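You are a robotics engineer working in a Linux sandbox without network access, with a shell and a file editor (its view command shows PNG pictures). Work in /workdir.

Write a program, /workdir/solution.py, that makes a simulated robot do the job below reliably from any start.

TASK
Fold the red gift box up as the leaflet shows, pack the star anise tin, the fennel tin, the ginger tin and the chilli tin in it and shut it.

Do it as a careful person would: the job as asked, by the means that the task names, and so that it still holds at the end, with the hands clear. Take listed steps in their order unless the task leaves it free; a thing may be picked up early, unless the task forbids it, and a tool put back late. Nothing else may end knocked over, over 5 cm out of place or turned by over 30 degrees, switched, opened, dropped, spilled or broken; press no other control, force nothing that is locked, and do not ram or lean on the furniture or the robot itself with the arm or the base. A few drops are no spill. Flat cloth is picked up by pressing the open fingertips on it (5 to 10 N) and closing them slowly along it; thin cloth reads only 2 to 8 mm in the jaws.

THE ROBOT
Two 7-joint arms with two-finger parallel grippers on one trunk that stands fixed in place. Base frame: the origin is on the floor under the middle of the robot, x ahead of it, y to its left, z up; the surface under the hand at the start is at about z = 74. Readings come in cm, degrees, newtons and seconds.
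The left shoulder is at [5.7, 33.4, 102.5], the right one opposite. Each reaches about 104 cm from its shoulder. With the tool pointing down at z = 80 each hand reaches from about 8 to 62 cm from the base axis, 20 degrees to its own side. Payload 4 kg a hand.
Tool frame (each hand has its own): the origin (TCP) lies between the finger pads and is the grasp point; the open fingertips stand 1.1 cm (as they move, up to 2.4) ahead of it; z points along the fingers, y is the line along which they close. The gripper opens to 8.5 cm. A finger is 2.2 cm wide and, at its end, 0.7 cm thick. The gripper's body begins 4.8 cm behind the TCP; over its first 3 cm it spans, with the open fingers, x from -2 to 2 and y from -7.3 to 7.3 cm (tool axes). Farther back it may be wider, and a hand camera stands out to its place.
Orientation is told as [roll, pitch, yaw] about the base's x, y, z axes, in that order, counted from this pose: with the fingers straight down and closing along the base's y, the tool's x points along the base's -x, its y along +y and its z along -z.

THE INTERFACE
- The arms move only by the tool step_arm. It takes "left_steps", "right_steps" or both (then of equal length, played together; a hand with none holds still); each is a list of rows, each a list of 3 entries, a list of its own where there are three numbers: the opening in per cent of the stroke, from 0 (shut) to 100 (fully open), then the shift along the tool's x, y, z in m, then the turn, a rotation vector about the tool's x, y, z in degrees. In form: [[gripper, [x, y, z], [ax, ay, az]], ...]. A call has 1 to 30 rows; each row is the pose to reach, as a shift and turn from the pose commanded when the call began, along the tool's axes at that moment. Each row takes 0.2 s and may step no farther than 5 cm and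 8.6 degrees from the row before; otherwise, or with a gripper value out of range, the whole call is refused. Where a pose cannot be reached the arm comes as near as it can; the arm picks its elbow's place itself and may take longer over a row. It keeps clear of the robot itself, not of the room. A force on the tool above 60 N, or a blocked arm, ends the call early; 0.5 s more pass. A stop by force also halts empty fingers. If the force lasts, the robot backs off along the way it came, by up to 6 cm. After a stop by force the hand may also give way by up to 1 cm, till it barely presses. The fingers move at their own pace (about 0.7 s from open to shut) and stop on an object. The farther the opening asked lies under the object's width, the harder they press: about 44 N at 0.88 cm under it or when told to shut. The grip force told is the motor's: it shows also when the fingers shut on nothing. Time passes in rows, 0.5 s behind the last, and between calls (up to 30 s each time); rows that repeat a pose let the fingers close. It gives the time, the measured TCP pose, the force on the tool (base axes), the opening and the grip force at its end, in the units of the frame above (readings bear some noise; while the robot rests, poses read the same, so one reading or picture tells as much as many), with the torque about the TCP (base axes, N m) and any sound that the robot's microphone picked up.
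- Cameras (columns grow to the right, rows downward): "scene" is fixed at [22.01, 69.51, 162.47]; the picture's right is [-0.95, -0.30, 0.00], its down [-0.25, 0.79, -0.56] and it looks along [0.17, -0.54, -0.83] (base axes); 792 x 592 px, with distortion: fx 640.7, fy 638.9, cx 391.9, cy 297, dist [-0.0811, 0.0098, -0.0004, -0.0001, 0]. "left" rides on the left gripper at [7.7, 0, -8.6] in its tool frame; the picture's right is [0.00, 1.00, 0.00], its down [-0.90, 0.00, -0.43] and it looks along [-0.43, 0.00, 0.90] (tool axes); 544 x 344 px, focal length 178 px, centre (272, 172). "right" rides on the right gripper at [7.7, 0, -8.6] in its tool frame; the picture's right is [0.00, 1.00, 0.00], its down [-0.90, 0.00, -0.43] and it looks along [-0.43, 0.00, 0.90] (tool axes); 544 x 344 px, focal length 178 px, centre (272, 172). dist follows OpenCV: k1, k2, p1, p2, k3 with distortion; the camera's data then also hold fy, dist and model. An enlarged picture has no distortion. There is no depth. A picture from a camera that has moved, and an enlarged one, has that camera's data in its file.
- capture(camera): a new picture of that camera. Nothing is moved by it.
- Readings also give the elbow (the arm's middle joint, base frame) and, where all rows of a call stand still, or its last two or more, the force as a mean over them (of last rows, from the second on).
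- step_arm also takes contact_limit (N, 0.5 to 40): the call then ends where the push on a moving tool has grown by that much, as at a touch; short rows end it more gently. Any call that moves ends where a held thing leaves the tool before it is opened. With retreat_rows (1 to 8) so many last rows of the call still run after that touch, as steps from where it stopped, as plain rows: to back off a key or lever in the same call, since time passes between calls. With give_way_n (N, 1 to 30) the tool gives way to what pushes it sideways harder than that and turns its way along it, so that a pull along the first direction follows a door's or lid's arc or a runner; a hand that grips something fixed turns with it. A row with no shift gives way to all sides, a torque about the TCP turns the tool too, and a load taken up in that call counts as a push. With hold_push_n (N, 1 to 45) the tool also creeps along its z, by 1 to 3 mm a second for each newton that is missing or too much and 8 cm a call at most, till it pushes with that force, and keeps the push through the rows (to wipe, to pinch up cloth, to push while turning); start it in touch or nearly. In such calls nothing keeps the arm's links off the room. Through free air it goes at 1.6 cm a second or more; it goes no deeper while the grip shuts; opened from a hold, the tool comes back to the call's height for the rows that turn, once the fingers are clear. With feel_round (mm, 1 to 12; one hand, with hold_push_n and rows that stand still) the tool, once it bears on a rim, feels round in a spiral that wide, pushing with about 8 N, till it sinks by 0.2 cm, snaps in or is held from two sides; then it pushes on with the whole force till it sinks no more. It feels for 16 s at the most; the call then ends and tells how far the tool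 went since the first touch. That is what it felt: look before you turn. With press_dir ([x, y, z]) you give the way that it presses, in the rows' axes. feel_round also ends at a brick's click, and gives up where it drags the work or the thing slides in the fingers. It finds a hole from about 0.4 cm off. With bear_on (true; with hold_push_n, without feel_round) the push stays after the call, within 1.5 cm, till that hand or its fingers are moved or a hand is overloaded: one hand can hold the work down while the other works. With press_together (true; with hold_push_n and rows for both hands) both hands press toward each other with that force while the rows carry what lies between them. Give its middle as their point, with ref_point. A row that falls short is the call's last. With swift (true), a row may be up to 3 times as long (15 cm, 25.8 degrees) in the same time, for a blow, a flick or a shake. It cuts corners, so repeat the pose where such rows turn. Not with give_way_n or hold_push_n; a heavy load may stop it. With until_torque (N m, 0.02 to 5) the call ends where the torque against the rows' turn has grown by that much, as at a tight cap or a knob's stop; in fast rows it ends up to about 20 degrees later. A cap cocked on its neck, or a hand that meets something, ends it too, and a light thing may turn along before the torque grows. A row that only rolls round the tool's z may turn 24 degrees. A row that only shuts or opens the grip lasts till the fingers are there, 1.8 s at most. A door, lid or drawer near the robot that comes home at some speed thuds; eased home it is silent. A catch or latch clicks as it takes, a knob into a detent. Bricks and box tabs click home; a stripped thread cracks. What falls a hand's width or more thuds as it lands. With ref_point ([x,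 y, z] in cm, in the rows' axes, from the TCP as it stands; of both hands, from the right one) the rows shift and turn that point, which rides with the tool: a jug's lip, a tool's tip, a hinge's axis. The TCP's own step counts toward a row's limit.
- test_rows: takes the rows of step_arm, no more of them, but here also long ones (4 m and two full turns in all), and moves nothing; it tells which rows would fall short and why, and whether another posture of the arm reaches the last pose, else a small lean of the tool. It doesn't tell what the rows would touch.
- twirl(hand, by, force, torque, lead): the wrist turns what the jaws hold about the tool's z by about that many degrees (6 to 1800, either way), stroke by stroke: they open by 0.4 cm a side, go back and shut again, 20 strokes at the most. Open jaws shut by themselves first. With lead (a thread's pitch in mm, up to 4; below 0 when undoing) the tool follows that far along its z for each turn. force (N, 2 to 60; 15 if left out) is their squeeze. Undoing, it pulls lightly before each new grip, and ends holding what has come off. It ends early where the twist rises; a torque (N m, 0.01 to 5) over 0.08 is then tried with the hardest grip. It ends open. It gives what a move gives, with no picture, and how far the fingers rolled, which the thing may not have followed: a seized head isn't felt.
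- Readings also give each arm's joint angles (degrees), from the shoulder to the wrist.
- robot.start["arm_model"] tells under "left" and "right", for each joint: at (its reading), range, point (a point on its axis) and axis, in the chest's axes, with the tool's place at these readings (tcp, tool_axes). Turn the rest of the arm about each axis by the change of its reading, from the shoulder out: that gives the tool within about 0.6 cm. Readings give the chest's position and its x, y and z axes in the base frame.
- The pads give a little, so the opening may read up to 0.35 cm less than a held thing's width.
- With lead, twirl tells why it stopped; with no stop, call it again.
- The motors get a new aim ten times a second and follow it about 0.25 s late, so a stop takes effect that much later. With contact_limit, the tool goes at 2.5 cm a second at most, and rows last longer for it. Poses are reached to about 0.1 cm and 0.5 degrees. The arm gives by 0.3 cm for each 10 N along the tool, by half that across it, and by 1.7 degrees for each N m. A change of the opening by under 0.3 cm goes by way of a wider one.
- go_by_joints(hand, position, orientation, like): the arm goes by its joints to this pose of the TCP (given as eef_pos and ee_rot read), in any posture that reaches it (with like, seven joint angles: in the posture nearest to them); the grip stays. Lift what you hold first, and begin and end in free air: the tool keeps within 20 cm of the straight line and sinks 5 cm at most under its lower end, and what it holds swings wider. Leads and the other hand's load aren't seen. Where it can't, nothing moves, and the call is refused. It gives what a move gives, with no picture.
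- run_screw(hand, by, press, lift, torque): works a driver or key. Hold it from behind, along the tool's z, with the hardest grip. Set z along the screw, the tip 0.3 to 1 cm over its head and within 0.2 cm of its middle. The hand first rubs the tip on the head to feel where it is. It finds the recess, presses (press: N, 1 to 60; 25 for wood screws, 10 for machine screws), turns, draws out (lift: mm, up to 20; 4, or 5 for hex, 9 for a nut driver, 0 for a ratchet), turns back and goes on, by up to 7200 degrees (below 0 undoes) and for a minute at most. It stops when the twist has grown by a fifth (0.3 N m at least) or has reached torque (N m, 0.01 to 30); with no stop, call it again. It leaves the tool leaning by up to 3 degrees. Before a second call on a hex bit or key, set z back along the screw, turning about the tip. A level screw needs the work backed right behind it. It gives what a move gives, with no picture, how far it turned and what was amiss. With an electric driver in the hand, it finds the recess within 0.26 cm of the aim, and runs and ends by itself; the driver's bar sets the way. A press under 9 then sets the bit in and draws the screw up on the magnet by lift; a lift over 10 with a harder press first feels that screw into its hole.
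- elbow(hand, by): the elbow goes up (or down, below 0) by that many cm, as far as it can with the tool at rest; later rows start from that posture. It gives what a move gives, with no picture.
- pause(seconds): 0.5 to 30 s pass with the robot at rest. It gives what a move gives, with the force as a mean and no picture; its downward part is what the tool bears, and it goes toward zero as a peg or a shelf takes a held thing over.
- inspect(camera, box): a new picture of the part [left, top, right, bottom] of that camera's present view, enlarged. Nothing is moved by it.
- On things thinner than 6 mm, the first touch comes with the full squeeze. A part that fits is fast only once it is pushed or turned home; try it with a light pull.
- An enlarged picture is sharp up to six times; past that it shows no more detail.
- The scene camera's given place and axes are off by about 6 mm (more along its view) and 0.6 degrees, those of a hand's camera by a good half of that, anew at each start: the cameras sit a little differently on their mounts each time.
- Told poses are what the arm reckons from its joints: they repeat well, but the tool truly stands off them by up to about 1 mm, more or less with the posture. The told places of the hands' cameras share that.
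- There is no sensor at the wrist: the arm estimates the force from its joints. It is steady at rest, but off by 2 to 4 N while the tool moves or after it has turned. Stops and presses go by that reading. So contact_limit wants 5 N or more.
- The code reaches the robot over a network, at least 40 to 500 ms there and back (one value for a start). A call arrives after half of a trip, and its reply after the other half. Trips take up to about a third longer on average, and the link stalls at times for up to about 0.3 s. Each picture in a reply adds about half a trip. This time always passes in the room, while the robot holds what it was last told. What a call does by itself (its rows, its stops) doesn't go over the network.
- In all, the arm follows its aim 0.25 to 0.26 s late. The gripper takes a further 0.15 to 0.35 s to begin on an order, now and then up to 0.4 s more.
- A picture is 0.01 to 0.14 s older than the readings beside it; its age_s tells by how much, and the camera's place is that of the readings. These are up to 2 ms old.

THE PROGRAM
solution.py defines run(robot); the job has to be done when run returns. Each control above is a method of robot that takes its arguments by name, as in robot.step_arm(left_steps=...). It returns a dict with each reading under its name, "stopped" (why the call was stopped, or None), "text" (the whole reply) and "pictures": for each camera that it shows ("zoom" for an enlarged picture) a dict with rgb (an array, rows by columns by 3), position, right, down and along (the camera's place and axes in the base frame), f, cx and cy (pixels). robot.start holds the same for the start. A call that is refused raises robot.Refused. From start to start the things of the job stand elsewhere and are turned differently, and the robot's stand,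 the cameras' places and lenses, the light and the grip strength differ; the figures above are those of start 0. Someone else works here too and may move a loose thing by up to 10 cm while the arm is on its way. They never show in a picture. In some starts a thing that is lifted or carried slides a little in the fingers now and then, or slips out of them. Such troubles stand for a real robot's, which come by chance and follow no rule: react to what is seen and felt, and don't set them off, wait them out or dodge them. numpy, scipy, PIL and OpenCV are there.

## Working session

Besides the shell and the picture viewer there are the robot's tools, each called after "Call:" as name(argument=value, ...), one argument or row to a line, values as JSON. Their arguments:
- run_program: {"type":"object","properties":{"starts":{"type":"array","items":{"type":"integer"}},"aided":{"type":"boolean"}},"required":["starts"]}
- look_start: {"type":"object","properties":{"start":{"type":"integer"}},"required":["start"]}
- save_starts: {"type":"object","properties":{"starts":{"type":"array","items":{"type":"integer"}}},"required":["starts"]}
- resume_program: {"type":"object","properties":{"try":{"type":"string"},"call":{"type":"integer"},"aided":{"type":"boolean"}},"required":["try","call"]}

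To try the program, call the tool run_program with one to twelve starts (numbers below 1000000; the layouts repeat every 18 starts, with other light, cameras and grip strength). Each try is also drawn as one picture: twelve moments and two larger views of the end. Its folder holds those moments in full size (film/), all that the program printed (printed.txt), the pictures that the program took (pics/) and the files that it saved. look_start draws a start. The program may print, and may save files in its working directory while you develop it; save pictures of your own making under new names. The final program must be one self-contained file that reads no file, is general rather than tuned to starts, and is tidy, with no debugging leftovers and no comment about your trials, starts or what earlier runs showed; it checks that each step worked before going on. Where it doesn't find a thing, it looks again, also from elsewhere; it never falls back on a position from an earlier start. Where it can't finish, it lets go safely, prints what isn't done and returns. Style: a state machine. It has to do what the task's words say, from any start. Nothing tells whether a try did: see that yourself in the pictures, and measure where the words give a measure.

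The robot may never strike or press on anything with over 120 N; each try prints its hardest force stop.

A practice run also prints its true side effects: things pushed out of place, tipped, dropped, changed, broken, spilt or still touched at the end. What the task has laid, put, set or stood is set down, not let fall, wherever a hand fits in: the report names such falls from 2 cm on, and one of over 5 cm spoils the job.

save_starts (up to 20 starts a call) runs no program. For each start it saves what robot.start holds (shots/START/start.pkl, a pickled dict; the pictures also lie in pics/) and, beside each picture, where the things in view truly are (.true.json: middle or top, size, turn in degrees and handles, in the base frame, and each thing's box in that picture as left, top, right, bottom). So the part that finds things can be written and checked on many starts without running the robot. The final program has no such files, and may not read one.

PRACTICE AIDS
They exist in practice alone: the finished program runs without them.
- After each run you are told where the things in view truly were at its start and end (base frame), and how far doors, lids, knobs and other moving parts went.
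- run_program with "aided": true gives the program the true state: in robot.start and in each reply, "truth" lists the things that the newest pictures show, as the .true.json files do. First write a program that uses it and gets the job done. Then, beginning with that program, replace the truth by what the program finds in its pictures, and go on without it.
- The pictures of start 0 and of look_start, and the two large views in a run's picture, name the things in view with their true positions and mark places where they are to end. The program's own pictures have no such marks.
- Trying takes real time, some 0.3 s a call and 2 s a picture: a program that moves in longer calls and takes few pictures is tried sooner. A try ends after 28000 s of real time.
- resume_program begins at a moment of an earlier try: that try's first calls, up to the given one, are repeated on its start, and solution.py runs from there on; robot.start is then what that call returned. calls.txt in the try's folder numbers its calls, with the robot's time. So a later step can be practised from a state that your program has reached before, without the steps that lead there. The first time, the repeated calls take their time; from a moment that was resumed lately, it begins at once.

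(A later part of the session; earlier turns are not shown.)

View /tmp/m_scene0.png

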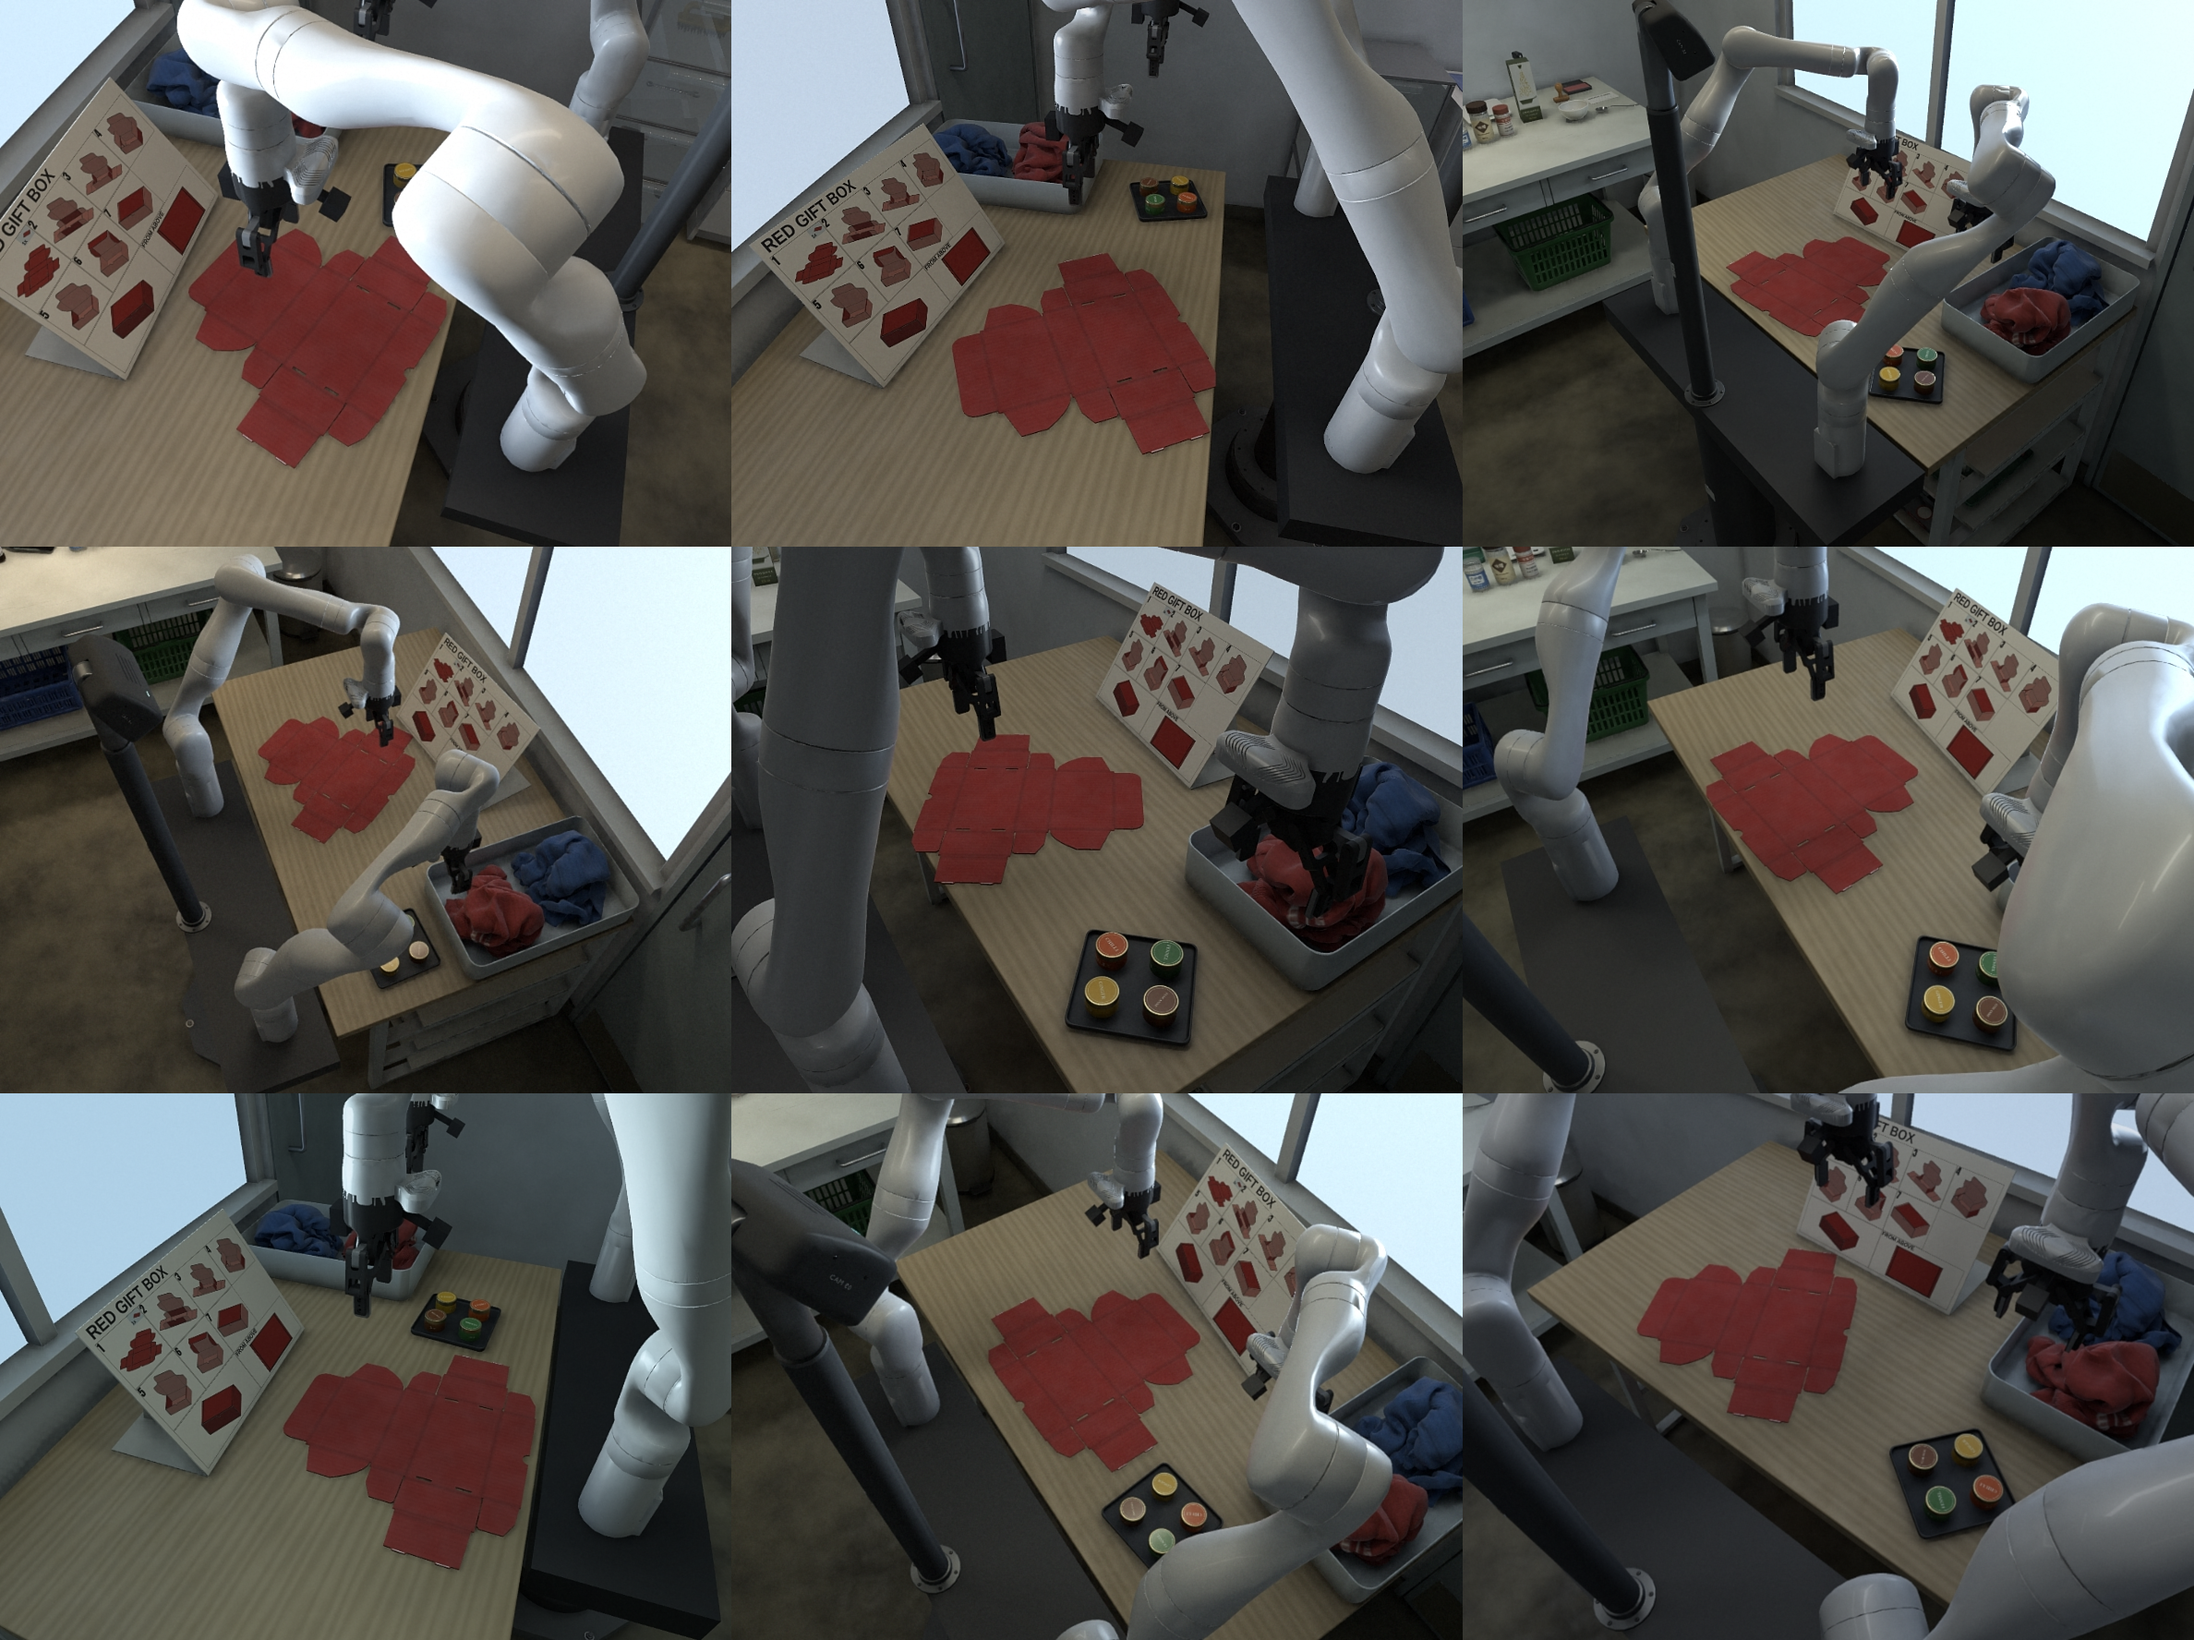

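View /tmp/m_left0.png

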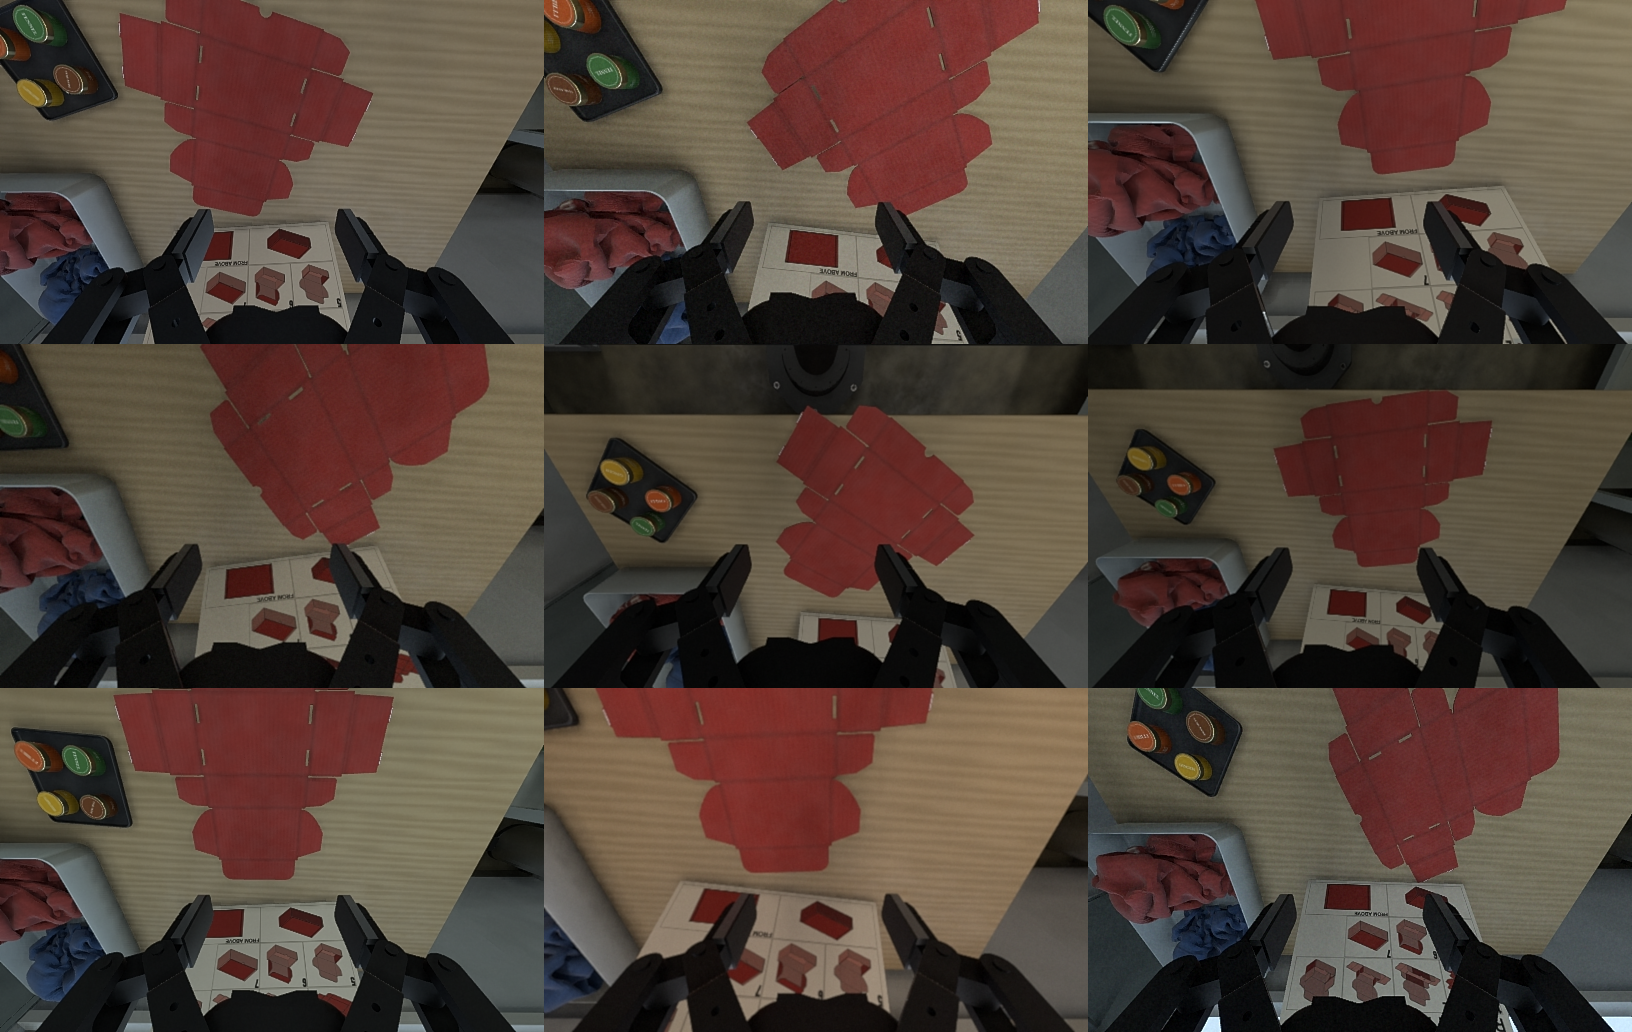

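```bash
cd /workdir; cat > summ.py <<'E'
import json,pickle
names=set()
for s in range(18):
    th={}
    for c in ['scene','right','left']:
        for x in json.load(open(f'shots/{s}/pics/000_{c}.true.json'))['things']:
            th[x['name']]=x
    names|=set(th)
    d=pickle.load(open(f'shots/{s}/start.pkl','rb'))
    b=[v for k,v in th.items() if k.endswith('gift box')]
    print(s,[(x['centre'],x['size'],x['yaw']) for x in b], d['left_eef_pos'],d['right_eef_pos'], d['pictures']['scene']['position'])
    print('    ',[(k[:6],v['centre'][:2],v.get('yaw')) for k,v in th.items() if 'box' not in k and ('tin' in k or 'tray' in k or 'leaf' in k)])
print(names)
E
python3 summ.py
```

```text
0 [([38.5, 24.1, 74.1], [20.6, 12.3, 0.3], -105.0)] [46.33, 28.5, 103.04] [44.94, -9.47, 108.21] [ 22.01  69.51 162.47]
     [('star a', [36.9, -6.5], -14.0), ('fennel', [29.4, -8.6], 11.0), ('ginger', [39.0, -14.0], 36.0), ('chilli', [31.5, -16.1], 61.0)]
1 [([44.5, 18.3, 74.1], [20.6, 12.3, 0.3], -59.0)] [53.68, 8.2, 98.37] [46.57, -28.02, 107.07] [ 35.56  78.46 142.51]
     [('star a', [46.5, -30.0], -102.0), ('fennel', [44.0, -22.6], -77.0), ('ginger', [39.1, -32.4], -52.0), ('chilli', [36.6, -25.0], -27.0), ('spice ', [41.6, -27.5], -72.0)]
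2 [([33.5, 16.3, 74.1], [20.6, 12.3, 0.3], -82.0)] [53.6, 8.91, 101.35] [45.6, -29.57, 106.11] [-51.36 -98.66 181.52]
     [('star a', [32.7, -30.1], -170.0), ('fennel', [38.6, -25.1], -145.0), ('ginger', [27.6, -24.2], -120.0), ('chilli', [33.6, -19.2], -95.0), ('leafle', [77.8, 21.2], -85.0), ('spice ', [33.1, -24.6], -140.0)]
3 [([47.7, 26.7, 74.1], [20.6, 12.3, 0.3], 35.0)] [50.81, 19.42, 101.18] [47.24, -26.91, 108.03] [  5.58 -85.25 227.29]
     [('star a', [42.5, -29.5], -118.0), ('fennel', [42.1, -21.7], -93.0), ('ginger', [34.7, -29.8], -68.0), ('chilli', [34.4, -22.0], -43.0)]
4 [([43.6, 14.6, 74.1], [20.6, 12.3, 0.3], -124.0)] [37.62, -0.26, 100.86] [48.07, -49.48, 104.27] [ 11.1  -74.8  145.84]
     [('star a', [42.5, -41.2], -163.0), ('fennel', [47.8, -35.5], -138.0), ('ginger', [36.8, -35.8], -113.0), ('chilli', [42.2, -30.2], -88.0), ('spice ', [42.3, -35.7], -133.0)]
5 [([46.0, 31.6, 74.1], [20.6, 12.3, 0.3], -83.0)] [47.43, 26.63, 106.94] [50.42, -20.22, 102.7] [ 11.09 -40.24 154.06]
     [('star a', [50.6, -23.6], -164.0), ('fennel', [56.1, -18.0], -139.0), ('ginger', [45.0, -18.1], -114.0), ('chilli', [50.5, -12.5], -89.0), ('spice ', [50.5, -18.0], -134.0)]
6 [([31.2, 26.7, 74.1], [20.6, 12.3, 0.3], -91.0)] [45.32, 29.99, 103.62] [52.36, -14.5, 103.68] [ 25.34  87.53 142.  ]
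     [('star a', [42.8, -4.3], -35.0), ('fennel', [35.0, -3.7], -10.0), ('ginger', [42.2, -12.1], 15.0), ('chilli', [34.4, -11.4], 40.0), ('spice ', [38.6, -7.9], -5.0)]
7 [([35.9, 22.3, 74.1], [20.6, 12.3, 0.3], -88.0)] [55.26, 29.72, 97.93] [51.82, -16.23, 103.25] [ -2.87 -47.42 191.63]
     [('star a', [29.3, -10.4], 66.0), ('fennel', [30.2, -18.2], 91.0), ('ginger', [37.1, -9.5], 116.0), ('chilli', [37.9, -17.3], 141.0), ('leafle', [79.8, 20.7], -98.0)]
8 [([49.9, 16.7, 74.1], [20.6, 12.3, 0.3], 27.0)] [53.97, 6.42, 107.25] [46.35, -28.44, 106.15] [ -6.39 -37.62 156.54]
     [('star a', [38.6, -21.4], 22.0), ('fennel', [33.8, -27.5], 47.0), ('ginger', [44.8, -26.2], 72.0), ('chilli', [40.0, -32.3], 97.0), ('spice ', [39.3, -26.9], 52.0), ('leafle', [82.0, 13.1], -92.0)]
9 [([34.9, 14.9, 74.1], [20.6, 12.3, 0.3], -89.0)] [51.92, 16.05, 101.05] [50.09, -37.69, 99.33] [-12.49 108.26 204.1 ]
     [('star a', [36.5, -24.9], -101.0), ('fennel', [34.0, -17.6], -76.0), ('ginger', [29.2, -27.4], -51.0), ('chilli', [26.7, -20.1], -26.0), ('leafle', [75.7, 10.8], -91.0)]
10 [([43.7, 15.6, 74.1], [20.6, 12.3, 0.3], 18.0)] [45.45, 6.99, 104.57] [47.33, -26.71, 99.97] [ -6.29 -43.99 159.17]
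     [('star a', [27.6, -19.5], 70.0), ('fennel', [28.9, -27.2], 95.0), ('ginger', [35.3, -18.2], 120.0), ('chilli', [36.6, -25.9], 145.0), ('spice ', [32.1, -22.7], 100.0)]
11 [([41.9, 4.0, 74.1], [20.6, 12.3, 0.3], -45.0)] [37.5, 2.62, 105.06] [48.58, -41.73, 104.6] [ 37.94  78.99 140.14]
     [('star a', [33.6, -34.6], -145.0), ('fennel', [36.9, -27.5], -120.0), ('ginger', [26.5, -31.4], -95.0), ('chilli', [29.8, -24.3], -70.0)]
12 [([50.1, 19.1, 74.1], [20.6, 12.3, 0.3], 13.0)] [51.7, 16.79, 98.99] [49.97, -29.53, 98.62] [ 18.36  80.12 148.64]
     [('star a', [41.0, -17.6], -33.0), ('fennel', [33.2, -17.2], -8.0), ('ginger', [40.5, -25.4], 17.0), ('chilli', [32.7, -24.9], 42.0), ('spice ', [36.8, -21.3], -3.0)]
13 [([39.1, 8.7, 74.1], [20.6, 12.3, 0.3], -106.0)] [37.53, 0.96, 99.72] [47.08, -41.4, 102.49] [ 16.6   60.71 147.02]
     [('star a', [43.8, -35.4], -126.0), ('fennel', [44.6, -27.6], -101.0), ('ginger', [36.0, -34.6], -76.0), ('chilli', [36.8, -26.8], -51.0), ('spice ', [40.3, -31.1], -96.0)]
14 [([34.9, 22.2, 74.1], [20.6, 12.3, 0.3], -102.0)] [51.29, 17.95, 100.08] [50.44, -20.19, 98.58] [-12.05 -41.82 133.75]
     [('star a', [44.7, -19.1], -94.0), ('fennel', [41.3, -12.1], -69.0), ('ginger', [37.7, -22.5], -44.0), ('chilli', [34.3, -15.5], -19.0), ('spice ', [39.5, -17.3], -64.0)]
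15 [([44.1, 18.1, 74.1], [20.6, 12.3, 0.3], -76.0)] [45.23, 8.37, 103.78] [47.51, -37.07, 104.16] [ 50.89  80.55 138.85]
     [('star a', [44.7, -22.9], -9.0), ('fennel', [37.4, -25.7], 16.0), ('ginger', [47.5, -30.2], 41.0), ('chilli', [40.2, -33.0], 66.0), ('spice ', [42.4, -28.0], 21.0)]
16 [([36.0, 17.2, 74.1], [20.6, 12.3, 0.3], -112.0)] [44.14, 13.02, 106.67] [49.13, -32.04, 99.4] [ 35.04  68.5  153.88]
     [('star a', [36.9, -26.8], -125.0), ('fennel', [37.6, -19.1], -100.0), ('ginger', [29.2, -26.2], -75.0), ('chilli', [29.8, -18.4], -50.0), ('spice ', [33.4, -22.6], -95.0)]
17 [([37.4, 14.2, 74.1], [20.6, 12.3, 0.3], -114.0)] [45.73, 4.94, 98.83] [43.08, -44.49, 108.35] [ -2.95  77.79 181.7 ]
     [('star a', [39.3, -26.7], 7.0), ('fennel', [33.0, -31.4], 32.0), ('ginger', [43.9, -32.9], 57.0), ('chilli', [37.7, -37.6], 82.0)]
{'red gift box right back ear', 'washing tub', 'red gift box front wall', 'red gift box', 'red t-shirt', 'fennel tin', 'chilli tin', 'red gift box back wall', 'red gift box left lid wing', 'spice tray', 'red gift box right lid wing', 'red gift box left back ear', 'leaflet', 'red gift box left inner wall', 'red gift box left outer wall', 'red gift box left wall top', 'red gift box lid', 'red gift box right inner wall', 'red gift box left front ear', 'star anise tin', 'red gift box tuck flap', 'ginger tin', 'red gift box right front ear', 'red gift box right wall top', 'red gift box inside', 'red gift box right outer wall'}
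```

```bash
cd /workdir; cat > summ2.py <<'E'
import json,pickle,numpy as np,collections
acc=collections.defaultdict(lambda: collections.defaultdict(list))
for s in range(18):
    th={}
    for c in ['scene','right','left']:
        for x in json.load(open(f'shots/{s}/pics/000_{c}.true.json'))['things']:
            th[x['name']]=x
    b=th['red gift box']; 
    # yaw from pivots
    a=np.radians(b['yaw']); c=np.array(b['centre']); c[2]=74
    if 'red gift box lid' in th:
        v=np.array(th['red gift box lid']['centre'])-c; a=np.arctan2(v[1],v[0])-np.pi/2
    R=np.array([[np.cos(a),np.sin(a),0],[-np.sin(a),np.cos(a),0],[0,0,1]])
    for k,v in th.items():
        if 'pivot' in v:
            acc[k]['pivot'].append(R@(np.array(v['pivot'])-c)); acc[k]['centre'].append(R@(np.array(v['centre'])-c)); acc[k]['axis'].append(R@np.array(v['axis']))
            acc[k]['so'].append(v['shut_open']); acc[k]['now'].append(v['now'])
            if 'handles' in v: acc[k]['h'].append(R@(np.array(v['handles'][0])-c))
        elif k in('leaflet','washing tub'): print(s,v)
for k,v in sorted(acc.items()):
    print(k[13:],len(v['pivot']),{a:np.round(np.mean(b,0),2).tolist() for a,b in v.items()})
E
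python3 summ2.py
cat > solution.py <<'E'
import numpy as np
def run(robot):
    print({k:v for k,v in robot.start.items() if k=='truth'})
    print([a for a in dir(robot) if not a.startswith('_')])
    r=robot.inspect(camera='scene', box=[20,130,300,420])
    print(r['text'])
    r=robot.go_by_joints(hand='left', position=[58,18,100], orientation=[0,-45,0])
    print(r)
    r=robot.capture(camera='left')
    print(r['text'], r.keys())
    r=robot.inspect(camera='left', box=[130,30,410,250])
E
```

```text
2 {'name': 'leaflet', 'centre': [77.8, 21.2, 87.3], 'size': [42.0, 19.3, 26.5], 'yaw': -85.0, 'tilt': 0, 'foot_top_z': [74.0, 100.5], 'box': [221, 186, 479, 344]}
7 {'name': 'leaflet', 'centre': [79.8, 20.7, 87.3], 'size': [42.0, 19.3, 26.5], 'yaw': -98.0, 'tilt': 0, 'foot_top_z': [74.0, 100.5], 'box': [93, 192, 346, 344]}
8 {'name': 'leaflet', 'centre': [82.0, 13.1, 87.3], 'size': [42.0, 19.3, 26.5], 'yaw': -92.0, 'tilt': 0, 'foot_top_z': [74.0, 100.5], 'box': [191, 191, 426, 344]}
9 {'name': 'leaflet', 'centre': [75.7, 10.8, 87.3], 'size': [42.0, 19.3, 26.5], 'yaw': -91.0, 'tilt': 0, 'foot_top_z': [74.0, 100.5], 'box': [118, 188, 361, 344]}
9 {'name': 'washing tub', 'centre': [74.0, -36.0, 78.2], 'size': [29.0, 46.0, 8.5], 'yaw': -90.0, 'tilt': 0, 'foot_top_z': [74.0, 82.5], 'box': [0, 122, 136, 302]}
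10 {'name': 'washing tub', 'centre': [74.0, -31.0, 78.2], 'size': [29.0, 46.0, 8.5], 'yaw': -90.0, 'tilt': 0, 'foot_top_z': [74.0, 82.5], 'box': [0, 152, 200, 310]}
16 {'name': 'washing tub', 'centre': [74.0, -31.0, 78.2], 'size': [29.0, 46.0, 8.5], 'yaw': -90.0, 'tilt': 0, 'foot_top_z': [74.0, 82.5], 'box': [0, 152, 182, 297]}
back wall 18 {'pivot': [-0.01, 6.14, 0.1], 'centre': [-0.01, 9.22, 0.1], 'axis': [1.0, 0.0, 0.0], 'so': [90.0, 0.0], 'now': 0.0}
front wall 11 {'pivot': [-0.01, -6.16, 0.1], 'centre': [0.0, -9.19, 0.1], 'axis': [-1.0, -0.0, 0.0], 'so': [90.0, 0.0], 'now': 0.0}
left back ear 8 {'pivot': [-10.02, 9.27, 0.1], 'centre': [-12.74, 9.05, 0.1], 'axis': [0.0, 1.0, 0.0], 'so': [90.0, 0.0], 'now': 0.0, 'h': [-14.93, 8.66, 0.1]}
left front ear 6 {'pivot': [-10.0, -9.26, 0.1], 'centre': [-12.73, -9.05, 0.1], 'axis': [-0.0, 1.0, 0.0], 'so': [90.0, 0.0], 'now': 0.0, 'h': [-14.92, -8.66, 0.1]}
left inner wall 3 {'pivot': [-17.12, -0.02, 0.1], 'centre': [-20.13, -0.01, 0.1], 'axis': [-0.0, 1.0, 0.0], 'so': [90.0, 0.0], 'now': 0.0, 'h': [-22.32, -0.03, 0.1]}
left lid wing 7 {'pivot': [-9.2, 18.08, 0.1], 'centre': [-11.47, 18.34, 0.1], 'axis': [0.0, 1.0, 0.0], 'so': [90.0, 0.0], 'now': 0.0, 'h': [-13.59, 19.65, 0.1]}
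left outer wall 8 {'pivot': [-10.31, -0.01, 0.1], 'centre': [-13.4, 0.0, 0.1], 'axis': [-0.0, 1.0, 0.0], 'so': [90.0, 0.0], 'now': 0.0}
left wall top 6 {'pivot': [-16.41, -0.0, 0.1], 'centre': [-16.76, 0.01, 0.1], 'axis': [-0.0, 1.0, 0.0], 'so': [90.0, 0.0], 'now': 0.0}
lid 11 {'pivot': [-0.01, 12.23, 0.1], 'centre': [0.0, 18.24, 0.1], 'axis': [1.0, -0.0, 0.0], 'so': [90.0, 0.0], 'now': 0.0}
right back ear 13 {'pivot': [9.98, 9.27, 0.1], 'centre': [12.72, 9.06, 0.1], 'axis': [0.0, -1.0, 0.0], 'so': [90.0, 0.0], 'now': 0.0, 'h': [14.93, 8.66, 0.1]}
right front ear 10 {'pivot': [9.99, -9.27, 0.1], 'centre': [12.72, -9.05, 0.1], 'axis': [0.0, -1.0, 0.0], 'so': [90.0, 0.0], 'now': 0.0, 'h': [14.94, -8.65, 0.1]}
right inner wall 6 {'pivot': [17.09, -0.02, 0.1], 'centre': [20.1, -0.01, 0.1], 'axis': [0.0, -1.0, 0.0], 'so': [90.0, 0.0], 'now': 0.0, 'h': [22.35, -0.01, 0.1]}
right lid wing 11 {'pivot': [9.19, 18.08, 0.1], 'centre': [11.46, 18.36, 0.1], 'axis': [-0.0, -1.0, 0.0], 'so': [90.0, 0.0], 'now': 0.0, 'h': [13.59, 19.64, 0.1]}
right outer wall 14 {'pivot': [10.33, 0.01, 0.1], 'centre': [13.4, -0.01, 0.1], 'axis': [0.0, -1.0, 0.0], 'so': [90.0, 0.0], 'now': 0.0}
right wall top 9 {'pivot': [16.44, 0.01, 0.1], 'centre': [16.77, -0.01, 0.1], 'axis': [0.0, -1.0, 0.0], 'so': [90.0, 0.0], 'now': 0.0}
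tuck flap 6 {'pivot': [0.01, 24.22, 0.1], 'centre': [0.03, 26.92, 0.1], 'axis': [1.0, -0.0, 0.0], 'so': [90.0, 0.0], 'now': 0.0, 'h': [-0.0, 28.84, 0.1]}
```

Call:
run_program(
  starts=[1],
  aided=true,
)

```text
start 1: the program ran to its end; ended at 5 s after 4 calls; force stops 0; side effects: none; picture: runs/002_start1/film.png
truly, at the start (base frame, cm): red gift box middle [44.5, 18.3, 74.1], turned -59.0 degrees; star anise tin middle [46.5, -30.0, 76.0], turned -102.0 degrees; red gift box inside top [44.8, 18.5, 74.3], turned -59.0 degrees; fennel tin middle [44.0, -22.6, 76.0], turned -77.0 degrees; ginger tin middle [39.1, -32.4, 76.0], turned -52.0 degrees; chilli tin middle [36.6, -25.0, 76.0], turned -27.0 degrees; red gift box right outer wall middle [51.5, 6.8, 74.1], turned to 0.0 degrees (shut 90.0, open 0.0); red gift box right wall top middle [53.2, 4.0, 74.1], turned to 0.0 degrees (shut 90.0, open 0.0); red gift box right back ear middle [58.9, 12.1, 74.1], turned to 0.0 degrees (shut 90.0, open 0.0); red gift box right inner wall middle [55.0, 1.1, 74.1], turned to 0.0 degrees (shut 90.0, open 0.0); red gift box right front ear middle [43.4, 2.7, 74.1], turned to -0.0 degrees (shut 90.0, open 0.0); red gift box back wall middle [52.3, 23.1, 74.1], turned to -0.0 degrees (shut 90.0, open 0.0); red gift box right lid wing middle [66.1, 18.1, 74.1], turned to 0.0 degrees (shut 90.0, open 0.0); red gift box front wall middle [36.6, 13.5, 74.1], turned to 0.0 degrees (shut 90.0, open 0.0); red gift box lid middle [60.0, 27.8, 74.1], turned to -0.0 degrees (shut 90.0, open 0.0); spice tray middle [41.6, -27.5, 74.6], turned -72.0 degrees
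truly, at the end (base frame, cm): red gift box middle [44.5, 18.3, 74.1], turned -59.0 degrees; star anise tin middle [46.5, -30.0, 76.0], turned -102.0 degrees; red gift box inside top [44.8, 18.5, 74.3], turned -59.0 degrees; fennel tin middle [44.0, -22.6, 76.0], turned -77.0 degrees; ginger tin middle [39.1, -32.4, 76.0], turned -52.0 degrees; chilli tin middle [36.6, -25.0, 76.0], turned -27.0 degrees; red gift box right back ear middle [58.9, 12.1, 74.1], turned to 0.0 degrees (shut 90.0, open 0.0); red gift box back wall middle [52.3, 23.1, 74.1], turned to -0.0 degrees (shut 90.0, open 0.0); red gift box right lid wing middle [66.1, 18.1, 74.1], turned to 0.0 degrees (shut 90.0, open 0.0); red gift box lid middle [60.0, 27.8, 74.1], turned to -0.0 degrees (shut 90.0, open 0.0); red gift box right outer wall middle [51.5, 6.8, 74.1], turned to 0.0 degrees (shut 90.0, open 0.0); red gift box right wall top middle [53.2, 4.0, 74.1], turned to 0.0 degrees (shut 90.0, open 0.0); red gift box tuck flap middle [67.4, 32.3, 74.1], turned to -0.0 degrees (shut 90.0, open 0.0); red gift box right inner wall middle [55.0, 1.1, 74.1], turned to 0.0 degrees (shut 90.0, open 0.0); red gift box left lid wing middle [54.2, 37.6, 74.1], turned to 0.0 degrees (shut 90.0, open 0.0); red gift box left back ear middle [45.6, 33.9, 74.1], turned to 0.0 degrees (shut 90.0, open 0.0)
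truly, parts that move: red gift box right outer wall turns from 90 (shut) to 0 (open) degrees: 0 at the start, 0 to 0 on the way, 0 at the end; red gift box right wall top turns from 90 (shut) to 0 (open) degrees: 0 at the start, 0 to 0 on the way, 0 at the end; red gift box right back ear turns from 90 (shut) to 0 (open) degrees: 0 at the start, 0 to 0 on the way, 0 at the end; red gift box right inner wall turns from 90 (shut) to 0 (open) degrees: 0 at the start, 0 to 0 on the way, 0 at the end; red gift box right front ear turns from 90 (shut) to 0 (open) degrees: -0 at the start, -0 to -0 on the way, -0 at the end; red gift box back wall turns from 90 (shut) to 0 (open) degrees: -0 at the start, -0 to -0 on the way, -0 at the end; red gift box right lid wing turns from 90 (shut) to 0 (open) degrees: 0 at the start, 0 to 0 on the way, 0 at the end; red gift box front wall turns from 90 (shut) to 0 (open) degrees: 0 at the start, 0 to 0 on the way, 0 at the end
name': 'fennel tin', 'centre': [44.0, -22.6, 76.0], 'size': [4.6, 4.6, 3.2], 'yaw': -77.0, 'tilt': 0, 'foot_top_z': [74.4, 77.6]}, {'name': 'ginger tin', 'centre': [39.1, -32.4, 76.0], 'size': [4.6, 4.6, 3.2], 'yaw': -52.0, 'tilt': 0, 'foot_top_z': [74.4, 77.6]}, {'name': 'chilli tin', 'centre': [36.6, -25.0, 76.0], 'size': [4.6, 4.6, 3.2], 'yaw': -27.0, 'tilt': 0, 'foot_top_z': [74.4, 77.6]}, {'name': 'red gift box right back ear', 'centre': [58.9, 12.1, 74.1], 'handles': [[59.7, 10.1, 74.1]], 'moves': 'turns', 'axis': [-0.85, -0.52, 0.0], 'pivot': [57.6, 14.6, 74.1], 'now': 0.0, 'shut_open': [90.0, 0.0]}, {'name': 'red gift box back wall', 'centre': [52.3, 23.1, 74.1], 'moves': 'turns', 'axis': [0.52, -0.85, 0.0], 'pivot': [49.7, 21.5, 74.1], 'now': -0.0, 'shut_open': [90.0, 0.0]}, {'name': 'red gift box right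 lid wing', 'centre': [66.1, 18.1, 74.1], 'handles': [[68.3, 16.9, 74.1]], 'moves': 'turns', 'axis': [-0.85, -0.52, 0.0], 'pivot': [64.7, 19.9, 74.1], 'now': 0.0, 'shut_open': [90.0, 0.0]}, {'name': 'red gift box lid', 'centre': [60.0, 27.8, 74.1], 'moves': 'turns', 'axis': [0.52, -0.85, 0.0], 'pivot': [54.9, 24.7, 74.1], 'now': -0.0, 'shut_open': [90.0, 0.0]}, {'name': 'red gift box right outer wall', 'centre': [51.5, 6.8, 74.1], 'moves': 'turns', 'axis': [-0.85, -0.52, 0.0], 'pivot': [49.9, 9.5, 74.1], 'now': 0.0, 'shut_open': [90.0, 0.0]}, {'name': 'red gift box right wall top', 'centre': [53.2, 4.0, 74.1], 'moves': 'turns', 'axis': [-0.85, -0.52, 0.0], 'pivot': [53.0, 4.3, 74.1], 'now': 0.0, 'shut_open': [90.0, 0.0]}, {'name': 'red gift box tuck flap', 'centre': [67.4, 32.3, 74.1], 'handles': [[69.1, 33.3, 74.1]], 'moves': 'turns', 'axis': [0.52, -0.85, 0.0], 'pivot': [65.1, 30.9, 74.1], 'now': -0.0, 'shut_open': [90.0, 0.0]}, {'name': 'red gift box right inner wall', 'centre': [55.0, 1.1, 74.1], 'handles': [[56.1, -0.8, 74.1]], 'moves': 'turns', 'axis': [-0.85, -0.52, 0.0], 'pivot': [53.4, 3.7, 74.1], 'now': 0.0, 'shut_open': [90.0, 0.0]}, {'name': 'red gift box left lid wing', 'centre': [54.2, 37.6, 74.1], 'handles': [[54.2, 40.1, 74.1]], 'moves': 'turns', 'axis': [0.85, 0.52, 0.0], 'pivot': [55.1, 35.6, 74.1], 'now': 0.0, 'shut_open': [90.0, 0.0]}, {'name': 'red gift box left back ear', 'centre': [45.6, 33.9, 74.1], 'handles': [[44.1, 35.6, 74.1]], 'moves': 'turns', 'axis': [0.85, 0.52, 0.0], 'pivot': [47.2, 31.6, 74.1], 'now': 0.0, 'shut_open': [90.0, 0.0]}], 'pictures': {}}
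taken dict_keys(['stopped', 'text', 'taken', 'truth', 'pictures'])
```

```bash
cd /workdir; ls -R runs | head -50; cat runs/002_start1/calls.txt; sed -e "s/'truth': \[.*\]/TRUTH/" runs/002_start1/printed.txt | cut -c1-3000; cat runs/002_start1/pics/*.json | cut -c1-1500
```

```text
runs:
002_start1

runs/002_start1:
calls.txt
film
film.png
pics
printed.txt
solution.py

runs/002_start1/film:
00_0s.png
01_0s.png
02_0s.png
03_0s.png
04_0s.png
05_0s.png
06_5s.png
07_5s.png
08_5s.png
09_5s.png
10_5s.png
11_5s.png

runs/002_start1/pics:
000_left.json
000_left.png
000_right.json
000_right.png
000_scene.json
000_scene.png
001_zoom.json
001_zoom.png
003_left.json
003_left.png
004_zoom.json
004_zoom.png
1 0.2 s inspect
2 4.2 s go_by_joints
3 4.5 s capture
4 4.9 s inspect
{TRUTH}
['Refused', 'start']
1.93 times; it has an f, cx and cy of its own
{'stopped': None, 'text': 'time_s: 4.2\nleft_eef_pos: [58.02, 18.06, 100.06]\nleft_ee_rot: [-0.1, -44.9, 0.2]\nleft_force: [-0.6, -0.1, 1.3]\nleft_ft_torque: [0.02, 0.28, 0.05]\nleft_grip_width: 8.52\nleft_grip_force: 0.0\nleft_joint angles: [22.2, 14.6, -4.9, 117.9, 74.8, 20.4, 87.1]\nleft_elbow: [15.99, 29.5, 143.2]\nright_eef_pos: [46.57, -28.02, 107.07]\nright_ee_rot: [0.0, 0.0, 0.0]\nright_force: [-0.4, -0.4, 0.4]\nright_ft_torque: [0.09, 0.03, 0.11]\nright_grip_width: 8.52\nright_grip_force: 0.1\nright_joint angles: [-40.0, 32.7, -79.7, 84.7, 32.1, 88.9, 141.5]\nright_elbow: [22.29, -48.11, 138.19]\nchest position: [0.0, 0.01, 102.48]\nchest axes: [[1.0, 0.0, 0.0], [0.0, 1.0, 0.0], [0.0, 0.0, 1.0]]', 'time_s': 4.2, 'left_eef_pos': [58.02, 18.06, 100.06], 'left_ee_rot': [-0.1, -44.9, 0.2], 'left_force': [-0.6, -0.1, 1.3], 'left_ft_torque': [0.02, 0.28, 0.05], 'left_grip_width': 8.52, 'left_grip_force': 0.0, 'left_joint angles': [22.2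, 14.6, -4.9, 117.9, 74.8, 20.4, 87.1], 'left_elbow': [15.99, 29.5, 143.2], 'right_eef_pos': [46.57, -28.02, 107.07], 'right_ee_rot': [0.0, 0.0, 0.0], 'right_force': [-0.4, -0.4, 0.4], 'right_ft_torque': [0.09, 0.03, 0.11], 'right_grip_width': 8.52, 'right_grip_force': 0.1, 'right_joint angles': [-40.0, 32.7, -79.7, 84.7, 32.1, 88.9, 141.5], 'right_elbow': [22.29, -48.11, 138.19], 'chest position': [0.0, 0.01, 102.48], 'chest axes': [[1.0, 0.0, 0.0], [0.0, 1.0, 0.0], [0.0, 0.0, 1.0]], TRUTH, 'pictures': {}}
taken dict_keys(['stopped', 'text', 'taken', 'truth', 'pictures'])
{"position": [46.08, 8.18, 106.95], "right": [-0.0006, 1.0, -0.0008], "down": [0.903, 0.0009, 0.4295], "along": [0.4295, -0.0005, -0.903], "f": 178.2, "cx": 272.0, "cy": 172.0, "age_s": 0.035}{"position": [38.89, -27.93, 115.72], "right": [-0.0003, 1.0, -0.0011], "down": [0.9023, 0.0008, 0.4311], "along": [0.4311, -0.0009, -0.9023], "f": 178.2, "cx": 272.0, "cy": 172.0, "age_s": 0.026}{"position": [35.56, 78.46, 142.51], "right": [-0.9721, -0.2346, 0.0], "down": [-0.1544, 0.6398, -0.7529], "along": [0.1767, -0.7319, -0.6581], "f": 544.4, "cx": 391.9, "cy": 297.0, "fy": 542.8, "dist": [-0.0811, 0.0098, -0.0004, -0.0001, 0], "model": "radial", "age_s": 0.061}{"position": [35.56, 78.46, 142.51], "right": [-0.9721, -0.2346, 0.0], "down": [-0.1544, 0.6398, -0.7529], "along": [0.1767, -0.7319, -0.6581], "f": 1050.8, "cx": 837.2, "cy": 338.5, "age_s": 0.088}{"position": [46.52, 18.04, 100.66], "right": [-0.0027, 1.0, -0.0032], "down": [0.3353, 0.004, 0.9421], "along": [0.9421, 0.0015, -0.3353], "f": 178.2, "cx": 272.0, "cy": 172.0, "age_s": 0.055}{"position": [46.53, 18.04, 100.65], "right": [-0.0029, 1.0, -0.0032], "down": [0.3355, 0.0039, 0.942], "along": [0.942, 0.0017, -0.3355], "f": 278.6, "cx": 275.1, "cy":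 222.0, "age_s": 0.056}
```

```bash
cd /workdir; python3 -c "
from PIL import Image
a=Image.open('runs/002_start1/pics/004_zoom.png'); print(a.size); a.rotate(180).resize((a.width*3,a.height*3),Image.LANCZOS).save('/tmp/a.png')
a=Image.open('runs/002_start1/pics/001_zoom.png'); print(a.size)"
```

```text
(544, 344)
(792, 588)
```

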